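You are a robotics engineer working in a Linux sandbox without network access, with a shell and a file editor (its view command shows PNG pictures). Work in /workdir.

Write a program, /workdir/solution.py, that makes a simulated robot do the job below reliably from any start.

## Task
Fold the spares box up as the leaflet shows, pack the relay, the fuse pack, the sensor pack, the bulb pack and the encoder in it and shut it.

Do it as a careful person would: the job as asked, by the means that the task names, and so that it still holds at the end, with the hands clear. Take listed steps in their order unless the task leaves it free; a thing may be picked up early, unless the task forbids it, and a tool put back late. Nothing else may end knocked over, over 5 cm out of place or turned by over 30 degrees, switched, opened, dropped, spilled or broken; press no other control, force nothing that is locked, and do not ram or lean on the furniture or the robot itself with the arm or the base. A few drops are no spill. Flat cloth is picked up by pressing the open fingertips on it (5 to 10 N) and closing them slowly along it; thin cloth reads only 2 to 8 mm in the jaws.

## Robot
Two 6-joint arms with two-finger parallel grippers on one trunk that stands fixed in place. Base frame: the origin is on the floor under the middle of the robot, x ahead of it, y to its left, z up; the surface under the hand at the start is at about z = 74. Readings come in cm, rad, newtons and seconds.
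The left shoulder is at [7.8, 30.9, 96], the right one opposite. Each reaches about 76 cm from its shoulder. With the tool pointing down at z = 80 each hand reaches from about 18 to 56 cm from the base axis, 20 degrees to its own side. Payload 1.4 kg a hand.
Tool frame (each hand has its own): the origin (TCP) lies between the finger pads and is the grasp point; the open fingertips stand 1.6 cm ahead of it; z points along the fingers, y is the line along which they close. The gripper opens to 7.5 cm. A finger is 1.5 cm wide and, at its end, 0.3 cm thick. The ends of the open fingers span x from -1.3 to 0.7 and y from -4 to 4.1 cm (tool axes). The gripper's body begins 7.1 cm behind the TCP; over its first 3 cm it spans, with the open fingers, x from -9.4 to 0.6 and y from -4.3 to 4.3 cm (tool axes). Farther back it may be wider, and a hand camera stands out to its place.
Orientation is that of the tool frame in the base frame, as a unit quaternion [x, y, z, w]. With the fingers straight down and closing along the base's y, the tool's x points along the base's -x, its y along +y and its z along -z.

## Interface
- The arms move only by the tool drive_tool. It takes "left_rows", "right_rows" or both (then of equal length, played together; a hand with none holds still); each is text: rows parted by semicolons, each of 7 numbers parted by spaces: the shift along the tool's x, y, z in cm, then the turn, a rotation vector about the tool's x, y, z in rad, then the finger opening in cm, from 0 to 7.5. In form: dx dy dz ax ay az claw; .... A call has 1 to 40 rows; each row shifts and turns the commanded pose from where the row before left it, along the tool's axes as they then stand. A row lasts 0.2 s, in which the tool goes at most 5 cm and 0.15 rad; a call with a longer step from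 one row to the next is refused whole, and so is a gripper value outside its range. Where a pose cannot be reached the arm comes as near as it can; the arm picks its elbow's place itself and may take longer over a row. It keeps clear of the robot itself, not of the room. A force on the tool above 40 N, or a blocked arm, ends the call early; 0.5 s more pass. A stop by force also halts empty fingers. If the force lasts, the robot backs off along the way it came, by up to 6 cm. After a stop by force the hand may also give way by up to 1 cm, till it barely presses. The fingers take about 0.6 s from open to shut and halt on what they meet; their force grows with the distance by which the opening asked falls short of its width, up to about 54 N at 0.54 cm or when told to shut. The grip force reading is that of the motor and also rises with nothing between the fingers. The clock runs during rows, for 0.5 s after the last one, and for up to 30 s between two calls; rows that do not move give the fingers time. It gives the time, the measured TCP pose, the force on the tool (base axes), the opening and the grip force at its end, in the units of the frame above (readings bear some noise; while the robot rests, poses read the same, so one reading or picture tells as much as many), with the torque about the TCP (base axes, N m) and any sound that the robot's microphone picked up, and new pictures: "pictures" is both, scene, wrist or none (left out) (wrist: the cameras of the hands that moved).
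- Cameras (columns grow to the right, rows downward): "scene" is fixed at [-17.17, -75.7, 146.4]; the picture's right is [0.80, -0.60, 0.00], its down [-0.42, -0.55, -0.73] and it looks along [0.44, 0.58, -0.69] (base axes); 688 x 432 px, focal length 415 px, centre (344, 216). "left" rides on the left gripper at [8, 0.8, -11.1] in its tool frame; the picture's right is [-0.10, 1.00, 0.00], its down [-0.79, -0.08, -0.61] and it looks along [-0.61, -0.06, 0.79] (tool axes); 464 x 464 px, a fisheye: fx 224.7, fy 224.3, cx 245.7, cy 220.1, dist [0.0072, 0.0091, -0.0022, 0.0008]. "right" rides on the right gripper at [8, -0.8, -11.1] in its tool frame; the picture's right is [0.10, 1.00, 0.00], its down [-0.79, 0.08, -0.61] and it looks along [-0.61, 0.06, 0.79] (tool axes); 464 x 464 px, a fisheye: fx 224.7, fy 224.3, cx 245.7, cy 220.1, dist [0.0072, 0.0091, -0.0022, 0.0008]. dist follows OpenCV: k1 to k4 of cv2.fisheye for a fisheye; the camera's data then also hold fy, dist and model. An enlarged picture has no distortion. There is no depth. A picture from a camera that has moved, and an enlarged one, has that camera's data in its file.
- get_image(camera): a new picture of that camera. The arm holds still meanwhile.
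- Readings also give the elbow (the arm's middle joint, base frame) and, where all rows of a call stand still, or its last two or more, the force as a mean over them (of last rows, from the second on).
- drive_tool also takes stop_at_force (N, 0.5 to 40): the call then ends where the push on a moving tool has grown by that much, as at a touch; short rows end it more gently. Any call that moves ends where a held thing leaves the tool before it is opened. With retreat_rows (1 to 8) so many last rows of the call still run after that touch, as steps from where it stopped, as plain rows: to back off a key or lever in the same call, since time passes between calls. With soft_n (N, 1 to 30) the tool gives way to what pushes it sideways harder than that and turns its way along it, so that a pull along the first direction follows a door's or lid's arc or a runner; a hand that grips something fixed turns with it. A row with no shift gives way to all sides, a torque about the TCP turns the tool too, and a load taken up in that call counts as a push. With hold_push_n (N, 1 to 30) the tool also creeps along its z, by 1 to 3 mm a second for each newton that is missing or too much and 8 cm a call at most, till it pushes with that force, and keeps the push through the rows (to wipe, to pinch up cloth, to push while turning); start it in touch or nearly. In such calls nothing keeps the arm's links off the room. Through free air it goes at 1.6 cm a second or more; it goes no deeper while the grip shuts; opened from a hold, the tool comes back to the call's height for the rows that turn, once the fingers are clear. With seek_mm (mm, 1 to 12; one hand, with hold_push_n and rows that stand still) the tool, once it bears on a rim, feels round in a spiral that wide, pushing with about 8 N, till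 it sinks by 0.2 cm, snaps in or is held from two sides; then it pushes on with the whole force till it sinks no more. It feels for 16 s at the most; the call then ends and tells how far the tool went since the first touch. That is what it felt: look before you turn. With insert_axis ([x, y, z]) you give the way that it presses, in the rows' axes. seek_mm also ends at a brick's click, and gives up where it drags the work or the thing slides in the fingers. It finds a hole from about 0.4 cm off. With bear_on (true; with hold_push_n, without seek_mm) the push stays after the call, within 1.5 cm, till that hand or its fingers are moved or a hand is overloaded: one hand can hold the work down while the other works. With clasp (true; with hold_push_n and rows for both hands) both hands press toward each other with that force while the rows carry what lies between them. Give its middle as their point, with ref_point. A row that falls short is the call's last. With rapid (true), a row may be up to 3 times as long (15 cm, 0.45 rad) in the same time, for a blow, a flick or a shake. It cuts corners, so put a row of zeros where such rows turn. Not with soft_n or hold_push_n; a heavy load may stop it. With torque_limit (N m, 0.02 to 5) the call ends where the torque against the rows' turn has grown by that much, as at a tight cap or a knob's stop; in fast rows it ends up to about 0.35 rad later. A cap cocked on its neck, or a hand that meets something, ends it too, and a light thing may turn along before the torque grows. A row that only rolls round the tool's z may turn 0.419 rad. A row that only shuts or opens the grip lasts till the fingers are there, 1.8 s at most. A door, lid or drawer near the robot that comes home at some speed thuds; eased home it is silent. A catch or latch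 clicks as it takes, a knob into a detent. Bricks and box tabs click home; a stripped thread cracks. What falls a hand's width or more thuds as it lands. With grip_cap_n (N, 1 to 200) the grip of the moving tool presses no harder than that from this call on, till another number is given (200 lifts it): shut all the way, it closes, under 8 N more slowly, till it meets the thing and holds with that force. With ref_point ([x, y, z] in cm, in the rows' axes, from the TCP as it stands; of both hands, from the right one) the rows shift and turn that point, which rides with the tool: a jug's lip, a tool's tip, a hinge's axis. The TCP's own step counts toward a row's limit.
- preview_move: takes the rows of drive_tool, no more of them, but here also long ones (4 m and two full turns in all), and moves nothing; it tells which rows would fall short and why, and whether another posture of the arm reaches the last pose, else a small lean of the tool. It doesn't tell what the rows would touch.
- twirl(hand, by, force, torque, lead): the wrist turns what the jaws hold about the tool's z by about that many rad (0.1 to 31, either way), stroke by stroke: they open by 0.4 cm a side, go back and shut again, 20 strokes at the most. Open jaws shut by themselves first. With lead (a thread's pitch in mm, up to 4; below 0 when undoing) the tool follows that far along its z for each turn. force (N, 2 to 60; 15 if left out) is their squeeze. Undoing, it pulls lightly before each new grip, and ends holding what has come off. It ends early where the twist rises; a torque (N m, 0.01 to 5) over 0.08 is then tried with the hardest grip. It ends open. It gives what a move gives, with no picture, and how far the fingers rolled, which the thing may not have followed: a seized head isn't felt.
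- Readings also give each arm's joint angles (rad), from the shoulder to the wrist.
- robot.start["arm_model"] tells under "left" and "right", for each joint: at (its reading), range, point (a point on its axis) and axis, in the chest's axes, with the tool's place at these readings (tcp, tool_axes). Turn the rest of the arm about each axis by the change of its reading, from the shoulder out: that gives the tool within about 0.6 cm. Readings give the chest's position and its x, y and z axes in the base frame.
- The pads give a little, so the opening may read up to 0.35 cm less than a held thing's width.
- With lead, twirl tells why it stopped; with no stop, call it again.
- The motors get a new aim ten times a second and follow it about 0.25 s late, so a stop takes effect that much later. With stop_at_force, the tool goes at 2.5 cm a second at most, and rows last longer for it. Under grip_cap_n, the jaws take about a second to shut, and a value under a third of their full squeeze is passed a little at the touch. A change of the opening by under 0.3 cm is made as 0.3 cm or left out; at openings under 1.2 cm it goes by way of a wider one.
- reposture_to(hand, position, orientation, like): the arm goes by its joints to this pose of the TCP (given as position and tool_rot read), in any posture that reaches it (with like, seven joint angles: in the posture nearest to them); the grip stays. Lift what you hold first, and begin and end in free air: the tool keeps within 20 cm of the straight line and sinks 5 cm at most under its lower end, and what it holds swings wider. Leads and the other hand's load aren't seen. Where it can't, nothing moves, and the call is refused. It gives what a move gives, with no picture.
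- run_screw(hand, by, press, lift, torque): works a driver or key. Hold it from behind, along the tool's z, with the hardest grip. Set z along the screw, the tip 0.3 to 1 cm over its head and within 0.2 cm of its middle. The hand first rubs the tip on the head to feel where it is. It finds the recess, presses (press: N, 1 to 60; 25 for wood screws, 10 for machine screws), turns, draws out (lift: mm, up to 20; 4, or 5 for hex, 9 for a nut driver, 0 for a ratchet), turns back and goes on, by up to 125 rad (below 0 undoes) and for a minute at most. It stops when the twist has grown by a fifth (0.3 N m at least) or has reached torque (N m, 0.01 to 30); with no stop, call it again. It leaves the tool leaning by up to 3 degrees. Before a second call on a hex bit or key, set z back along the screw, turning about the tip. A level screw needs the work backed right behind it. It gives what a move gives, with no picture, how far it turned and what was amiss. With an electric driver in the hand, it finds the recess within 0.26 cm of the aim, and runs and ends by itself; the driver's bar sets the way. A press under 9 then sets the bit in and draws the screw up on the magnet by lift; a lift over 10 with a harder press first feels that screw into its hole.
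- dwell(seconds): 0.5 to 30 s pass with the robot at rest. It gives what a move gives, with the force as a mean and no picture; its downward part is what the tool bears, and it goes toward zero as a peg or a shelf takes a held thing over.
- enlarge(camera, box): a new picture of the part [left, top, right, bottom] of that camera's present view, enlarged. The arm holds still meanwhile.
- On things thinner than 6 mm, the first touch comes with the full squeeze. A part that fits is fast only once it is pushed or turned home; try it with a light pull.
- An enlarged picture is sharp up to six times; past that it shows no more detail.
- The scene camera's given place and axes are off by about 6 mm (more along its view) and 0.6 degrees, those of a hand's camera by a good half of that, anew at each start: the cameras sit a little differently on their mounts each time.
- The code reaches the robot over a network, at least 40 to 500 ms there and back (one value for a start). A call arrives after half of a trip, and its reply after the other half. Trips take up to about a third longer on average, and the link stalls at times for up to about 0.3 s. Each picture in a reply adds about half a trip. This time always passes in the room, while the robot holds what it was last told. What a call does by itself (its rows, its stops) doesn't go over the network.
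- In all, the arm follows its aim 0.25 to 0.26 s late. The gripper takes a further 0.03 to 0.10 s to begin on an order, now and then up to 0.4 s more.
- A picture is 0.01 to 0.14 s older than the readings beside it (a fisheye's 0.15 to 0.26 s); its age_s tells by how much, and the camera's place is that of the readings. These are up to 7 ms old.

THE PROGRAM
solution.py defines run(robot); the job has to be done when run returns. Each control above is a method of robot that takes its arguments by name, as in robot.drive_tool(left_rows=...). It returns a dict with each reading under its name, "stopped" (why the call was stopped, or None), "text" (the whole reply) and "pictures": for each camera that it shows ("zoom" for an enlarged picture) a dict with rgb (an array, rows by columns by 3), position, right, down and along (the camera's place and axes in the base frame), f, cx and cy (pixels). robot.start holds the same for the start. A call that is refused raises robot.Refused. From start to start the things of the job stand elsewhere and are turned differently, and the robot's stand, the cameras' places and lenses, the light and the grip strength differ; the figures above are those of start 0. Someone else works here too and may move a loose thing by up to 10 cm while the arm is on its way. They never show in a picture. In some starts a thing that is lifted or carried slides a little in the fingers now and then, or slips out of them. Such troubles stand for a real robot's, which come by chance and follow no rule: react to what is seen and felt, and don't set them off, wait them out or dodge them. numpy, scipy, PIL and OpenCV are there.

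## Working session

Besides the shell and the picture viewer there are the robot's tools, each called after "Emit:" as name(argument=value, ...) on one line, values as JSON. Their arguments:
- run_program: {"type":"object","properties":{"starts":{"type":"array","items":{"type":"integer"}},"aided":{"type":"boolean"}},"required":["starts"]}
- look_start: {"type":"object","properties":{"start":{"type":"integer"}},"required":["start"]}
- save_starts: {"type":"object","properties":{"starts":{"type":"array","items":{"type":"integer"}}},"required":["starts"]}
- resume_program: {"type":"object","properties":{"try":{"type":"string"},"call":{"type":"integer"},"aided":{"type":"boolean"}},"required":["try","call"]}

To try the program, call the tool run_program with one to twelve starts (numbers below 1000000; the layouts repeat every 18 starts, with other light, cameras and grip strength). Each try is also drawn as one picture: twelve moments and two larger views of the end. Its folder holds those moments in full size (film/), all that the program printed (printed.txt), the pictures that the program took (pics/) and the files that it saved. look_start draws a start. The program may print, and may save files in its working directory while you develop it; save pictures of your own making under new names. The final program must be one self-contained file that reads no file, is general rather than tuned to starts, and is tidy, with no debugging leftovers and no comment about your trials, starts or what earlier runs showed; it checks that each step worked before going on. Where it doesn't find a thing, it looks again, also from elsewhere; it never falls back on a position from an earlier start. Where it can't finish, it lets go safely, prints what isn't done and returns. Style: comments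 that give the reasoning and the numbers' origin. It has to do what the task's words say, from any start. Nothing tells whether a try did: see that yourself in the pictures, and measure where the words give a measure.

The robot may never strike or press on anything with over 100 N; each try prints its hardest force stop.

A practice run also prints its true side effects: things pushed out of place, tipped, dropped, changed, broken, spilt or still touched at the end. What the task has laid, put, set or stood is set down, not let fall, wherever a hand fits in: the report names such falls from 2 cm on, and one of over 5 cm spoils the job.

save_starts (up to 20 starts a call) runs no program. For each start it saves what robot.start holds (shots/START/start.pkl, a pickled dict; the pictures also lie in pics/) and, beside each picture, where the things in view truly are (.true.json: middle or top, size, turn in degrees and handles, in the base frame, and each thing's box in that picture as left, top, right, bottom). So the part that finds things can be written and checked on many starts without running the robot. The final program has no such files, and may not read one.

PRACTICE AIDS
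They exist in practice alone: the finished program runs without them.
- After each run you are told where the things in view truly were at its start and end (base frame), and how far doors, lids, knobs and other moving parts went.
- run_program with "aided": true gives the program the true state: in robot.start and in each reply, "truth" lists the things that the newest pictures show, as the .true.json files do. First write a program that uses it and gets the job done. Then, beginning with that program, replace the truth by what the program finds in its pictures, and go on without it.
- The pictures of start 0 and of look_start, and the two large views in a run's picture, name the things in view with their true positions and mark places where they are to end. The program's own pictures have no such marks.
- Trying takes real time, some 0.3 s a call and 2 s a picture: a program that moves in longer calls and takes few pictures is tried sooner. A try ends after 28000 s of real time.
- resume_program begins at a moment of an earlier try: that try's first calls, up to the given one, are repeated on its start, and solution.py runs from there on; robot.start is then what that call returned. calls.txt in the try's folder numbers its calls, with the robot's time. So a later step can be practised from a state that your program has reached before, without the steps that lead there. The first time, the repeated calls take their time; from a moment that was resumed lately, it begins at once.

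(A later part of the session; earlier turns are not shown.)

```bash
cd /workdir && ls && wc -l src/*.py dev2/*.py && cat build.sh && cat src/a_geom.py src/b_arm.py src/c_box.py
```

```text
build.sh
dev
dev2
pics
runs
shots
solution.py
src
start0
tools
  106 src/a_geom.py
  112 src/b_arm.py
  106 src/c_box.py
  194 src/d_see.py
   47 src/e_room.py
  171 src/f_hands.py
   60 src/g_survey.py
  150 src/h_ways.py
  308 src/i_plan.py
   93 dev2/hooks.py
    9 dev2/x1.py
   15 dev2/x2.py
   11 dev2/x3.py
   25 dev2/x4.py
 1407 total
#!/bin/bash
cd /workdir; cat src/*.py "$@" > solution.py; python3 -c "import ast;ast.parse(open('solution.py').read())"
import itertools

import cv2
import numpy as np
from scipy import ndimage
from scipy.optimize import least_squares
from scipy.spatial import cKDTree
from scipy.spatial.transform import Rotation

# ---------------------------------------------------------------------------------------------------- geometry
# Lengths are in cm and angles in degrees, except joint angles (rad). Poses are 4 x 4 matrices, or stacks of them.
X, Y, Z = np.eye(3)
TABLE = 74.0
HANDS = ("left", "right")
OTHER = {"left": "right", "right": "left"}


class Failed(Exception):
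    """A step that can't be done, with what is amiss."""


def norm(v):
    return np.linalg.norm(v, axis=-1)


def unit(v):
    return np.asarray(v, float) / norm(v)[..., None]


def cos(deg):
    return np.cos(np.radians(deg))


def sin(deg):
    return np.sin(np.radians(deg))


def atan(y, x):
    return np.degrees(np.arctan2(y, x))


def turn(axis, deg):
    k = np.cross(np.eye(3), unit(axis)[..., None, :])
    deg = np.asarray(deg, float)[..., None, None]
    return np.eye(3) + sin(deg) * k + (1 - cos(deg)) * (k @ k)


def spin(rotvec):
    return Rotation.from_rotvec(rotvec).as_matrix()


def rotvec(R):
    return Rotation.from_matrix(R).as_rotvec()


def pose(R=np.eye(3), p=np.zeros(3)):
    T = np.zeros(np.broadcast_shapes(np.shape(R)[:-2], np.shape(p)[:-1]) + (4, 4))
    T[..., :3, :3], T[..., :3, 3], T[..., 3, 3] = R, p, 1
    return T


def rotate(R, v):
    return (R[..., :3, :3] @ np.asarray(v, float)[..., None])[..., 0]


def apply(T, p):
    return rotate(T, p) + T[..., :3, 3]


def inv(T):
    R = np.swapaxes(T[..., :3, :3], -1, -2)
    return pose(R, -rotate(R, T[..., :3, 3]))


def placed(R, at, point):
    """The pose with rotation R that puts its own `point` at `at`."""
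    return pose(R, np.asarray(at, float) - rotate(R, point))


def about(point, axis, deg):
    return placed(turn(axis, deg), point, point)


def blend(A, B, t):
    t = np.asarray(t, float)[..., None]
    return pose(A[:3, :3] @ spin(t * rotvec(A[:3, :3].T @ B[:3, :3])), A[:3, 3] + t * (B[:3, 3] - A[:3, 3]))


def frame(z, x):
    """The rotation with this z axis whose x axis is as near to `x` as can be."""
    z = unit(z)
    x = unit(x - z * (x * z).sum(-1, keepdims=True))
    return np.stack([x, np.cross(z, x), z + 0 * x], -1)


def raised(T, height):
    return pose(p=height * Z) @ T


def heading(T):
    return atan(T[..., 1, 0], T[..., 0, 0])


def wrapped(deg):
    return (deg + 180) % 360 - 180


# ---------------------------------------------------------------------------------------------------- the arms
TIP = np.array([0.0, 0.0, 1.6])        # middle of the fingertips' ends, in the tool frame
OPEN = 7.5
# Balls (x, y, z, radius; tool frame) that wrap a finger, with y counted from its pad, and the rest of the hand.
FINGER = np.array([[-.3, .15, .9, .6], [-.7, .5, -.9, 1.1], [-.7, 1, -3.4, 1.3], [-3.2, 1, -3.6, 1.3],
                   [-.8, 1.2, -6, 1.5], [-4.2, 1.2, -5.8, 1.5], [-8, 1.2, -5.6, 1.5]])
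PALM = np.array([[-2, 2, -8.6, 2.7], [-2, -2, -8.6, 2.7], [-6.8, 2, -8.6, 2.7], [-6.8, -2, -8.6, 2.7],
                 [-4.4, 0, -13, 3.2], [-4.4, 0, -17, 3.4], [8.3, 1.2, -11.4, 1.9], [8.3, -1.2, -11.4, 1.9], [3.5, 0, -12.3, 1]])
TIPS = 4                               # the first four balls are the fingers' ends, which are meant to touch things


class Arm:
    """Kinematics of one arm, both as its motors read and, after calibration, as it truly stands."""
    # Upper arm, forearm, wrist link, shoulder offset, the forearm's built-in bend and the TCP as seen from the
    # wrist's cross: all as they follow from the joint axes in robot.start["arm_model"].
    UPPER, FORE, LINK, OFFSET, BEND = 26.4, 25.22, 7.4, 2.0, 0.2403
    TCP = np.array([4.4, 0.0, 16.63])
    # N m per rad of each joint's servo: a push F needs the aim to lie J'F / stiffness beyond the contact.
    STIFFNESS = np.array([80.0, 80, 80, 10, 10, 10])
    # Calibration: joint offsets, sag per cm of the hand's lever, shift and turn of the arm's foot and of the camera.
    # The spreads are what the robot's description allows (2 to 6 degrees at the hand, 3 mm at the camera).
    SPREAD = np.array([.04] * 6 + [0, 3e-4, 3e-4, 1.5e-3, 1e-3, 0] + [.3, .3, .5] + [.005] * 3 + [.35] * 3 + [.007] * 3) + 1e-9

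    def __init__(self, start, hand):
        model = start["arm_model"][hand]
        s = -1.0 if hand == "left" else 1.0
        self.sign, self.zero = np.array([s, 1, 1, 1, -s, s]), np.array([0, 0, 0, 0, np.pi / 2, 0])
        self.foot = np.array([*model["point"][0][:2], model["point"][1][2] + start["chest position"][2]])
        ends = np.array([self.joints(np.array(model["range"])[:, i]) for i in (0, 1)])
        self.low, self.high = ends.min(0), ends.max(0)
        self.mount = inv(self.read_pose(self.joints(start[hand + "_joint angles"]))) @ camera_pose(start["pictures"][hand])
        self.cal = np.zeros(24)

    def joints(self, reading):
        """The six real joints of a reading, whose third entry is always 0."""
        return (np.delete(np.asarray(reading, float), 2) - self.zero) * self.sign

    def chain(self, q):
        """The tool's pose, and a point and the axis of each joint."""
        q = np.moveaxis(np.asarray(q, float), -1, 0)[..., None]
        out, side = np.cos(q[0]) * X + np.sin(q[0]) * Y, np.cos(q[0]) * Y - np.sin(q[0]) * X
        way = lambda a: np.sin(a) * out + np.cos(a) * Z
        shoulder = self.foot + self.OFFSET * out
        elbow = shoulder + self.UPPER * way(q[1])
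        wrist = elbow + self.FORE * way(q[1] + q[2] - self.BEND)
        d, e = way(q[1] + q[2] + q[3]), way(q[1] + q[2] + q[3] + np.pi / 2)
        cross = wrist + self.LINK * d
        z, y = np.cos(q[4]) * d + np.sin(q[4]) * side, np.cos(q[4]) * side - np.sin(q[4]) * d
        R = np.stack([np.cos(q[5]) * e + np.sin(q[5]) * y, np.cos(q[5]) * y - np.sin(q[5]) * e, z], -1)
        return (pose(R, cross + R @ self.TCP), np.stack([self.foot + 0 * z, shoulder, elbow, wrist, cross, cross], -2),
                np.stack([Z + 0 * z, side, side, side, -e, z], -2))

    def read_pose(self, q):
        return self.chain(q)[0]

    def levers(self, q, point):
        """How far a point of the tool moves per rad of each joint."""
        T, points, axes = self.chain(q)
        return np.cross(axes, apply(T, point)[..., None, :] - points)

    def error(self, q):
        return self.cal[:6] + self.cal[6:12] * self.levers(q, PALM[4, :3])[..., 2]

    def shift(self):
        return placed(spin(self.cal[15:18]), self.foot + self.cal[12:15], self.foot)

    def true_pose(self, q):
        return self.shift() @ self.read_pose(q + self.error(q))

    def camera(self, q):
        return self.true_pose(q) @ self.mount @ pose(spin(self.cal[21:]), self.cal[18:21])

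    def solve(self, T):
        """The readings at which the tool truly stands at T (elbow up); out of reach, the elbow bends backward."""
        T = inv(self.shift()) @ T
        x, z = T[..., :3, 0], T[..., :3, 2]
        w = apply(T, -self.TCP) - self.foot
        yaw = np.arctan2(w[..., 1:2], w[..., :1])
        out, side = np.cos(yaw) * X + np.sin(yaw) * Y, np.cos(yaw) * Y - np.sin(yaw) * X
        dot = lambda a, b: (a * b).sum(-1, keepdims=True)
        swing, pitch = np.arcsin(np.clip(dot(z, side), -1, 1)), np.arctan2(dot(z, out), z[..., 2:]) % (2 * np.pi)
        d, e = np.sin(pitch) * out + np.cos(pitch) * Z, np.cos(pitch) * out - np.sin(pitch) * Z
        roll = np.arctan2(dot(x, np.cos(swing) * side - np.sin(swing) * d), dot(x, e))
        k = w - self.LINK * d - self.OFFSET * out
        c = (dot(k, k) - self.UPPER ** 2 - self.FORE ** 2) / (2 * self.UPPER * self.FORE)
        bend = np.where(c < 1, np.arccos(np.clip(c, -1, 1)), 1 - c)
        lift = np.arctan2(dot(k, out), k[..., 2:]) - np.arctan2(self.FORE * np.sin(bend), self.UPPER + self.FORE * np.cos(bend))
        q = np.concatenate([yaw, lift, bend + self.BEND, pitch - lift - bend - self.BEND, swing, roll], -1)
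        return q - self.error(q)

    def room(self, q):
        """Degrees left to the nearest joint stop; an elbow within 15 degrees of straight counts as at its stop."""
        return np.degrees(np.minimum(np.minimum(q - self.low, self.high - q).min(-1), q[..., 2] - self.BEND - .26))

    def give(self, q, force, point):
        """What to add to the aim so that this point of the tool pushes with this force."""
        return (self.levers(q, point) * np.asarray(force)[..., None, :]).sum(-1) / 100 / self.STIFFNESS

    def balls(self, q, opening):
        """Centres and radii of balls that wrap the hand and the arm."""
        T, p, axes = self.chain(q + self.error(q))
        hand = np.vstack([np.stack([FINGER, FINGER * [1, -1, 1, 1]], 1).reshape(-1, 4), PALM])
        apart = np.r_[np.tile([.5, -.5], len(FINGER)), np.zeros(len(PALM))][:, None] * Y
        local = hand[:, :3] + np.asarray(opening, float)[..., None, None] * apart
        shoulder, elbow, wrist, cross = (p[..., i, :] for i in range(1, 5))
        # The motor of the fifth joint stands out 6 cm along that joint's axis.
        arm = [cross + 6.3 * axes[..., 4, :], .4 * cross + .6 * wrist + 3.5 * axes[..., 4, :]]
        arm += [wrist + t * (elbow - wrist) for t in (0, .25, .5, .75, 1)] + [elbow + t * (shoulder - elbow) for t in (.3, .6, .9)]
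        centres = np.concatenate([apply(T[..., None, :, :], local), np.stack(arm, -2)], -2)
        return apply(self.shift(), centres), np.r_[hand[:, 3], 3.7, 3.2, 4, 4, 4, 4, 5, 4, 4, 4]


# ---------------------------------------------------------------------------------------------------- the box
# The blank, measured on pictures of it, in the box's own frame: x toward its right side, y toward the lid, z up from
# the middle of the card. Each panel: parent, a point on its crease, the crease's axis, and its outline when flat.
CARD = 0.3


def _mirrored(half):
    return half + [(-x, y) for x, y in half[::-1]]


PANELS = {
    "base": (None, (0, 0), X, _mirrored([(9.65, -8.16), (9.65, 8.16)])),
    "front": ("base", (0, -8.16), -X, _mirrored([(9.8, -12.95), (9.8, -8.16)])),
    "top": ("front", (0, -12.95), -X, _mirrored([(9.4, -13.63), (9.4, -12.95)])),
    "inner": ("top", (0, -13.63), -X, _mirrored([(9.1, -18.3), (9.4, -13.63)])),
    "back": ("base", (0, 8.16), X, _mirrored([(9.65, 8.16), (9.65, 13.0)])),
    "lid": ("back", (0, 13.0), X, _mirrored([(9.25, 13.0), (9.25, 28.32)])),
    "flap": ("lid", (0, 28.32), X, _mirrored([(8.7, 28.32), (7.55, 32.3)])),
}
for _n, _s in (("right", 1), ("left", -1)):
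    for _name, _parent, _point, _axis, _outline in (
            ("side", "base", (9.65, 0), -_s * Y, [(9.65, -7.82), (14.48, -7.82), (14.48, 7.82), (9.65, 7.82)]),
            ("front ear", _n + " side", (0, -7.82), -X,
             [(10, -13.75), (13.3, -13.75), (14.27, -11.75), (14.27, -7.82), (10, -7.82)]),
            ("back ear", _n + " side", (0, 7.82), X, [(10, 7.82), (14.27, 7.82), (14.27, 11.4), (13.3, 13.35), (10, 13.35)]),
            ("wing", "lid", (9.17, 0), -_s * Y,
             [(9.17, 13.65), (10, 13.85), (11.2, 14.8), (12.4, 16.4), (13.2, 18), (13.2, 26.15), (9.17, 27.7)]),
            ("tab", "inner", (0, -18.3), -X, [(3.8, -18.6), (6.85, -18.6), (7.05, -18.3), (3.6, -18.3)])):
        PANELS[_n + " " + _name] = (_parent, (_s * _point[0], _point[1]), _axis, [(_s * x, y) for x, y in _outline][::_s])
NAMES = list(PANELS)
PARENT = [NAMES.index(p[0] or "base") for p in PANELS.values()]
PIVOT = np.array([(*p[1], 0) for p in PANELS.values()], float)
AXIS = np.array([p[2] for p in PANELS.values()])
OUTLINE = [np.array(p[3], np.float32) for p in PANELS.values()]
CARRIES = np.eye(len(NAMES), dtype=bool)            # [a, b]: panel b swings with the crease of panel a
for _k in range(len(NAMES) - 1, 0, -1):
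    CARRIES[PARENT[_k]] |= CARRIES[_k]


def _inside(k, points):
    """How deep flat points lie inside the (convex) outline of panel k."""
    a = OUTLINE[k]
    along = unit(np.roll(a, -1, 0) - a)
    inward = np.c_[-along[:, 1], along[:, 0]]
    return (points[..., :2] @ inward.T - (a * inward).sum(1)).min(-1)


def _samples():
    """Points 0.6 cm apart round each panel (panel, place, outward normal, is it a cut edge), and some on its face."""
    rim, face = [], []
    for k, corners in enumerate(OUTLINE):
        for a, b in zip(corners, np.roll(corners, -1, 0)):
            count, normal = max(1, int(norm(b - a) / .6)), unit([b[1] - a[1], a[0] - b[0]])
            for p in a + (np.arange(count)[:, None] + .5) / count * (b - a):
                joined = any(_inside(j, p + .05 * normal) > 0 for j in range(len(NAMES)) if k == PARENT[j] or j == PARENT[k])
                rim.append((k, *p, 0, *normal, 0, not joined))
        grid = np.stack(np.meshgrid(np.arange(-14.4, 15, 1.6), np.arange(-18, 33, 1.6)), -1).reshape(-1, 2)
        face += [(k, *p, 0) for p in np.vstack([grid[_inside(k, grid) > 0], corners])]
    rim, face = np.array(rim), np.array(face)
    return rim[:, 0].astype(int), rim[:, 1:4], rim[:, 4:7], rim[:, 7] > 0, face[:, 0].astype(int), face[:, 1:]


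RIM_PANEL, RIM, RIM_NORMAL, RIM_CUT, FACE_PANEL, FACE = _samples()


class Box:
    """Where the box's base lies, and the angle of each crease (0 flat, 90 as in the finished box)."""

    def __init__(self, base, angles=None):
        self.base, self.angles = base, np.zeros(len(NAMES)) if angles is None else np.array(angles, float)

    def __getitem__(self, name):
        return self.angles[NAMES.index(name)]

    def bent(self, angles):
        return Box(self.base, [angles.get(n, a) for n, a in zip(NAMES, self.angles)])

    def moved(self, dx, dy, deg):
        return Box(pose(p=(dx, dy, 0)) @ about(self.base[:3, 3], Z, deg) @ self.base, self.angles)

    def panels(self):
        """For each panel, the pose that takes its flat outline to where it is now."""
        T = about(PIVOT, AXIS, self.angles)
        T[0] = self.base
        for k in range(1, len(NAMES)):
            T[k] = T[PARENT[k]] @ T[k]
        return T

    def point(self, name, flat):
        return apply(self.panels()[NAMES.index(name)], flat)

    def cloud(self, without=()):
        keep = ~np.isin(FACE_PANEL, [NAMES.index(n) for n in without])
        return apply(self.panels()[FACE_PANEL[keep]], FACE[keep])

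    def hit(self, eye, rays, margin=0.0):
        """[panel, ray]: the distance at which the ray from `eye` meets the panel; infinite if it misses."""
        far = np.full((len(NAMES), len(rays)), np.inf)
        for k, T in enumerate(self.panels()):
            o, d = apply(inv(T), eye), rays @ T[:3, :3]
            t = -o[2] / np.where(abs(d[:, 2]) < 1e-6, 1e-6, d[:, 2])
            met = (t > 0) & (_inside(k, o + t[:, None] * d) > -margin)
            far[k, met] = t[met]
        return far
```

```bash
cd /workdir && cat src/f_hands.py src/h_ways.py
```

```text
# ---------------------------------------------------------------------------------------------------- moving
# Where an idle hand waits (joint angles): folded up high on its own side, pointing down and away from the work.
PARKED = {"left": np.array([.5, -.2, 1.7, 1.2, 0, 0]), "right": np.array([-.9, -.2, 1.7, 1.2, 0, 0])}


class Hands:
    """Drives the arms, by aims for their joints, and keeps them off the room, the box and each other."""

    def __init__(self, robot):
        self.robot, self.now = robot, dict(robot.start)
        self.arm = {h: Arm(robot.start, h) for h in HANDS}
        self.aim = {h: self.joints(h) for h in HANDS}
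        self.claw = {h: OPEN for h in HANDS}
        self.bias = {h: np.zeros(6) for h in HANDS}      # how far the joints rest short of their aims
        self.adrift = set(HANDS)                         # hands whose aim is known only roughly, as after a stop
        self.room = self.box = None

    def joints(self, h):
        return self.arm[h].joints(self.now[h + "_joint angles"])

    def pose(self, h):
        return self.arm[h].true_pose(self.joints(h))

    def opening(self, h):
        return self.now[h + "_opening"]

    def state(self, h):
        return self.joints(h), self.claw[h]

    def play(self, h, postures, claws=None, lead=0, step=4.0, still=0, **options):
        """Goes through the postures, with the aim `lead` beyond each, by at most `step` cm a row. Returns why the
        robot stopped short, if it did."""
        arm, aims = self.arm[h], np.reshape(postures + lead, (-1, 6))
        claws = np.broadcast_to(np.clip(self.claw[h] if claws is None else claws, 0, OPEN), len(aims))
        path = [np.r_[self.aim[h], self.claw[h]]]
        for goal in np.c_[np.clip(aims, arm.low + .02, arm.high - .02), claws]:
            T = arm.read_pose(np.linspace(path[-1], goal, 11)[:, :6])
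            D = inv(T[:-1]) @ T[1:]
            rows = 10 * max(norm(D[:, :3, 3]).max() / step, norm(rotvec(D[:, :3, :3])).max() / min(.14, step * .06))
            path += list(np.linspace(path[-1], goal, int(rows) + 2)[1:])
        path = np.array(path + path[-1:] * still)
        pictures = options.pop("pictures", "none")
        for first in range(0, len(path) - 1, 40):
            part = path[first:first + 41]
            T = arm.read_pose(part[:, :6])
            D = inv(T[:-1]) @ T[1:]
            rows = ";".join(" ".join("%.6f" % v for v in row) for row in np.c_[D[:, :3, 3], rotvec(D[:, :3, :3]), part[1:, 6]])
            self.now.update(self.robot.drive_tool(**{h + "_rows": rows}, **options,
                                                  pictures=pictures if first + 41 >= len(path) else "none"))
            self.aim[h], self.claw[h] = part[-1, :6], part[-1, 6]
            if self.now["stopped"] or "out of reach" in self.now["text"]:
                # After a stop the robot's aim is where the hand stands; short of a pose, it still has its lead.
                self.aim[h] = self.joints(h) + (0 if self.now["stopped"] else np.broadcast_to(lead, aims.shape)[-1])
                self.adrift.add(h)
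                return self.now["stopped"] or "out of reach"
        return None

    def follow(self, h, poses, claws=None, push=None, **options):
        """Goes through true tool poses. `push` is (force, point of the tool) for the hand to bear on something."""
        q = self.arm[h].solve(np.asarray(poses))
        return self.play(h, q, claws, self.bias[h] + (self.arm[h].give(q, *push) if push else 0), **options)

    def glide(self, h, T, claw=None, **options):
        """Goes to T in a straight line."""
        here = self.pose(h)
        t = np.linspace(0, 1, int(norm(T[:3, 3] - here[:3, 3]) / 2.5) + 2)[1:]
        return self.follow(h, blend(here, T, t), claw, **options)

    def settle(self, h, T, claw=None, within=.25, tries=2, **options):
        """Goes to T in free air, and aims off by what sag and friction leave, till the fingertips are there."""
        stopped = self.glide(h, T, claw, **options)
        for _ in range(tries):
            if stopped or norm(apply(self.pose(h), TIP) - apply(T, TIP)) < within:
                break
            self.bias[h] = np.clip(self.bias[h] + self.arm[h].solve(T) - self.joints(h), -.06, .06)
            stopped = self.follow(h, T)
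        return stopped

    def resync(self, h):
        """Rows are steps from the robot's own aim, so in free air that aim is set anew wherever it may differ from ours."""
        if h in self.adrift:
            aim = self.joints(h)
            self.now.update(self.robot.reposture_to(hand=h, position=self.now[h + "_position"], orientation=self.now[h + "_tool_rot"]))
            self.aim[h] = aim
            self.adrift.discard(h)

    def grip(self, h, claw, force=200):
        self.play(h, self.aim[h], claw, still=1, grip_cap_n=force)
        return self.opening(h)

    def clearance(self, h, q, opening, cloud=None, other=None, tips=True):
        """The least gap (cm) between the arm at each posture and the table, the room, `cloud` and the other arm
        (`other`: its posture and opening). Without `tips`, the fingers' ends may touch the table."""
        c, r = self.arm[h].balls(q, opening)
        counts = np.where(tips | (np.arange(len(r)) >= TIPS), 0, np.inf)
        gap = np.minimum(self.room.gap(c), c[..., 2] - TABLE + counts)
        if cloud is not None and len(cloud):
            gap = np.minimum(gap, cKDTree(cloud).query(c)[0])
        if other is not None:
            c2, r2 = self.arm[OTHER[h]].balls(*other)
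            gap = np.minimum(gap, (norm(c[..., None, :] - c2) - r2).min(-1) - 1)
        return (gap - r).min(-1)

    def route(self, h, goal, claw):
        """A way through the joints' space: straight if that is free, else over ever higher ends."""
        arm, start = self.arm[h], self.joints(h)
        lifted = lambda q, by: np.clip(arm.solve(raised(arm.true_pose(q), by)), arm.low + .08, arm.high - .08)
        gap = lambda q: self.clearance(h, q, max(claw, self.claw[h]), self.box.cloud(), self.state(OTHER[h]))
        ways = [[goal]] + [[lifted(start, a), lifted(goal, b), goal] for a in (4, 9, 15) for b in (4, 9, 15)]
        ways += [[lifted(start, 9), via, lifted(goal, 9), goal] for via in (PARKED[h], np.r_[goal[0], PARKED[h][1:5], goal[5]])]
        best, worst = None, -np.inf
        for way in ways:
            q = np.vstack([np.linspace(a, b, 16) for a, b in zip([start] + way, way)])
            # Near its ends a way can't be freer than they are; from there it should gain room quickly, up to 3 cm.
            tip = apply(arm.read_pose(q), TIP)
            ends = gap(np.array([start, goal]))
            wanted = np.minimum(3, np.minimum(ends[0] + .2 * norm(tip - tip[0]), ends[1] + .2 * norm(tip - tip[-1])))
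            short = (gap(q) - wanted).min()
            if short > worst:
                best, worst = way, short
            if worst > -.3:
                break
        return best, worst > -2 and ends[1] > -.3

    def travel(self, h, goal, claw=None, **options):
        """Takes the hand through free air to these joint angles."""
        claw = self.claw[h] if claw is None else claw
        self.resync(h)
        way, free = self.route(h, goal, claw)
        if not free and norm(self.joints(OTHER[h]) - PARKED[OTHER[h]]) > .3:
            self.park(OTHER[h])
            way, free = self.route(h, goal, claw)
        if not free:
            raise Failed("no free way for the %s hand" % h)
        stopped = self.play(h, np.array(way), claw, self.bias[h], step=4.8, **options)
        if stopped:
            raise Failed("the %s hand was stopped on its way: %s" % (h, stopped))
        if norm(self.joints(h) - self.aim[h]) > .12:
            self.adrift.add(h)
            raise Failed("the %s hand did not get to its place %s" % (h, np.degrees(self.joints(h) - self.aim[h])))

    def park(self, h):
        if norm(self.joints(h) - PARKED[h]) > .15:
            self.travel(h, PARKED[h])

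    def picture(self, h):
        """The hand's view. Its picture is up to 0.26 s older than the readings, so the arm must have come to rest."""
        self.play(h, self.aim[h], pictures="wrist")
        return self.view(h)

    def view(self, camera):
        view = View(self.now["pictures"][camera], self.arm[camera].camera(self.joints(camera)) if camera in HANDS else None)
        for h in set(HANDS) - {camera}:
            centres, radii = self.arm[h].balls(self.joints(h), self.claw[h])
            view.hide(centres[-8:], radii[-8:] + 2.5)
        return view

    def viewpoints(self, h, points, near, far, count=3000):
        """Postures at which the hand's camera has these points well in view, from `near` to `far` cm off."""
        arm, random = self.arm[h], np.random.default_rng(0)
        along = unit(np.c_[random.uniform(-1.3, 1.3, (count, 2)), -np.ones(count)])
        R = frame(along, random.normal(size=(count, 3)))
        eye = points.mean(0) - along * random.uniform(near, far, (count, 1))
        # The fingers hide the picture's lower middle, so the points are put 12 degrees above its centre.
        q = arm.solve(pose(R @ turn(X, -12), eye) @ inv(arm.mount))
        q = q[arm.room(q) > 8]
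        q = q[self.clearance(h, q, OPEN, self.box.cloud(), self.state(OTHER[h])) > 5]
        d = unit(apply(inv(arm.camera(q))[:, None], points))
        return q, ((abs(d[..., :2]).max(-1) < sin(50)) & (d[..., 2] > .4) & (d[..., 1] < .35)).mean(1)


# ---------------------------------------------------------------------------------------------------- ways to work
class Way:
    """One way to do a step: the hand, and its key poses and openings in the box's frame. The hand has to keep off the
    box but for the panels in `ignores`, and bears with `force` on the points in `stands`, which need the table under
    them."""
    cost, force, stands, ignores = 0.0, 0.0, np.zeros((1, 3)), []


def combinations(kind, *fixed, **choices):
    return [kind(*fixed, **dict(zip(choices, values))) for values in itertools.product(*choices.values())]


def crease(name, station):
    """A frame on a crease: x out along the flat panel, y along the crease, z up."""
    k = NAMES.index(name)
    out = np.cross(Z, AXIS[k])
    return pose(np.column_stack([out, np.cross(Z, out), Z]), PIVOT[k] + abs(AXIS[k]) * station)


class Astride(Way):
    """A hand astride a crease, closing across it. `sign` says which way round the hand is, and `lean` how far it
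    leans along the crease. A positive tilt raises the outer finger."""

    def __init__(self, name, hand, station, sign, lean):
        self.name, self.hand, self.station, self.sign, self.lean = name, hand, station, sign, lean
        self.frame = crease(name, station)
        self.cost = abs(lean) / 30

    def finger(self, opening, side):
        """The tip of the outer (1) or inner (-1) finger, in the tool frame."""
        return TIP + np.asarray(side * self.sign * opening / 2)[..., None] * Y

    def at(self, tilt, opening, x, z, side=-1):
        """The pose with that finger's tip at (x, z) of the crease's frame."""
        R = turn(Y, -np.asarray(tilt, float)) @ turn(X, self.lean) @ frame(-Z, self.sign * Y)
        place = np.asarray(x)[..., None] * X + (np.asarray(z)[..., None] + .5 * abs(sin(self.lean))) * Z
        return self.frame @ placed(R, place, self.finger(np.asarray(opening, float), side))


class Fold(Astride):
    """One finger pins the card inside the crease, the other works the flap from outside, up to a tilt of `tilt`."""
    force = 28.0
    GAP = .6                           # between the outer pad and the flap's edge, for the hand to come down

    def __init__(self, box, name, hand, station, sign, lean, tilt):
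        super().__init__(name, hand, station, sign, lean)
        k = NAMES.index(name)
        if name == "inner":            # it bends at two creases 0.7 cm apart, as if at one between them
            self.frame = self.frame @ pose(p=-.34 * X)
        x = np.arange(3, 6, .02)
        self.length = x[_inside(k, apply(self.frame, x[:, None] * X)) > 0].max()
        self.angle = box[name] + (box["top"] if name == "inner" else 0)
        self.inset = min(5.6, OPEN - self.GAP - self.length * max(cos(self.angle), 0))
        self.tilt, self.cost = tilt, self.cost + (42 - tilt) / 15
        self.openings = np.array([OPEN, OPEN, 3, OPEN])
        self.poses = self.at([-2, -2, tilt, tilt], self.openings, -self.inset, [self.length * sin(self.angle) + 2.5, .15, .15, .15])
        self.stands = apply(self.frame, [[-self.inset, 0, 0], [0, 0, 0]])
        self.ignores = [n for n, own in zip(NAMES, CARRIES[k]) if own]


class Hold(Astride):
    """A grip on both faces of a standing side wall, by which the box is drawn over the table."""

    def __init__(self, name, hand, station, sign, lean):
        super().__init__(name, hand, station, sign, lean)
        self.openings = np.array([5, 5, 0])
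        self.poses = self.at(0, 0, np.array([.8, .8, 0]), [7, 2.2, 2.2])
        self.ignores = [name]


def slanted(hands, hand, point, lean, side, roll):
    """A rotation, in the box's frame, for a hand over this point of the box: leaning out from the arm's foot and to
    one side, and rolled from the middle of its wrist's range."""
    base = hands.box.base
    out = unit((apply(base, point) - hands.arm[hand].foot) * [1, 1, 0])
    return base[:3, :3].T @ turn(out, side) @ turn(np.cross(out, Z), lean) @ frame(-Z, -out) @ turn(Z, roll)


SLANTS = dict(lean=[-15, 0, 15, 30, 42], side=[-20, 0, 20], roll=[-90, -45, 0, 45, 90])


class Press(Way):
    """Shut fingers that pin the flat card to the table while the other hand works."""
    force = 22.0

    def __init__(self, hands, near, hand, spot, lean, side, roll):
        self.hand, self.stands, self.openings = hand, np.array([[*spot, .15]]), np.zeros(2)
        self.poses = placed(slanted(hands, hand, self.stands[0], lean, side, roll), self.stands + [[0, 0, 7], [0, 0, .3]], TIP)
        # The nearer to the work, the less the box tends to turn about the fingers.
        self.cost = norm(self.stands[0] - near) / 8 + np.hypot(lean, side) / 40


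class Swing(Way):
    """Swings an ear in with one hand. Pushed from outside, the side wall would lean in and jam the ear on the card
    under it, so one finger stands close inside the wall, backs it and pins the base, and the other goes round it."""
    # The ear's angle, the heading of the closing line from the wall's direction, and the opening: the outer finger
    # meets the ear 3 to 4 cm from its crease. The ear springs back by nearly half, so it is taken to its limit.
    ANGLE, HEADING, OPENING = np.array([[-10, 0, 45, 90, 135, 150], [-42, -34, -17, -3, 35, 45], [OPEN, 7.2, 5.3, 3.1, 1.3, .7]])
    force = 28.0
    TILT = 6                           # lifts the moving finger over the card's edges

    def __init__(self, name, hand, sign, lean):
        self.name, self.hand, self.sign, self.lean = name, hand, sign, lean
        self.wall = NAMES[PARENT[NAMES.index(name)]]
        self.mirror = np.r_[np.sign(OUTLINE[NAMES.index(name)].mean(0)), 1]
        self.stands = np.array([[8.2, 5, .15]]) * self.mirror
        angles = np.array([-10, -10, 45, 90, 150, 45])
        self.poses, self.openings = self.at(angles, [7, 0, 0, 0, 0, 7]), self.opening(angles)
        self.ignores, self.cost = [name, self.wall], abs(lean - 16) / 16

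    def opening(self, angle):
        return np.interp(angle, self.ANGLE, self.OPENING)

    def finger(self, angle):
        return TIP - np.asarray(self.sign * self.opening(angle) / 2)[..., None] * Y

    def at(self, angle, height):
        """A finger is a plate with one upright and one sloping edge; leaning by 16 degrees makes the two alike."""
        way = np.interp(angle, self.ANGLE, self.HEADING)[..., None]
        across = self.sign * (cos(way) * Y - sin(way) * X) * self.mirror
        R = frame(-Z, np.cross(Z, across)) @ turn(X, -self.sign * self.TILT) @ turn(Y, -self.lean)
        return placed(R, self.stands[0] + (np.asarray(height)[..., None] + .5 * sin(self.lean)) * Z, self.finger(angle))


class Roll(Astride):
    """The outer finger gets under the front wall and raises it; the inner one then rolls the inner wall over the ears
    and down, till both walls are pinched between the pads."""
    LEVER = 3.3                        # from the inner wall's crease to the fingertip: 1.4 cm short of its edge
    ignores = ["front", "top", "inner", "right tab", "left tab"]

    def __init__(self, hand, station, sign, lean, tilt):
        super().__init__("front", hand, station, sign, lean)
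        self.tilt, self.cost = tilt, self.cost + (45 + tilt) / 15
        over, claws = self.over(np.array([90, 130, 180]))
        self.poses = np.concatenate([self.at(tilt, OPEN, [8.5, 7.5], [7, 0], 1), self.under(np.array([15, 50, 90])), over])
        self.openings = np.r_[np.full(5, OPEN), claws]
        self.stands = apply(self.frame, [[7.5, 0, 0], [0, 0, 0]])

    def under(self, angle, lever=3.3):
        """The outer fingertip on the front wall, this far from its crease."""
        return self.at(self.tilt, OPEN, lever * cos(angle) + .2 * sin(angle), lever * sin(angle) - .2 * cos(angle), 1)

    def over(self, bend):
        """Poses and openings with the front wall upright, and its two creases sharing this bend."""
        x = -.68 * sin(bend / 2) - self.LEVER * sin(bend) + .15 * cos(bend)
        z = 4.79 + .68 * cos(bend / 2) + self.LEVER * cos(bend) + .15 * sin(bend)
        tilt = np.interp(bend, [50, 90, 160], [self.tilt, -27, 0])
        opening = (.15 - x) / cos(tilt)
        return self.at(tilt, opening, x, np.maximum(z, 1.6)), opening
```

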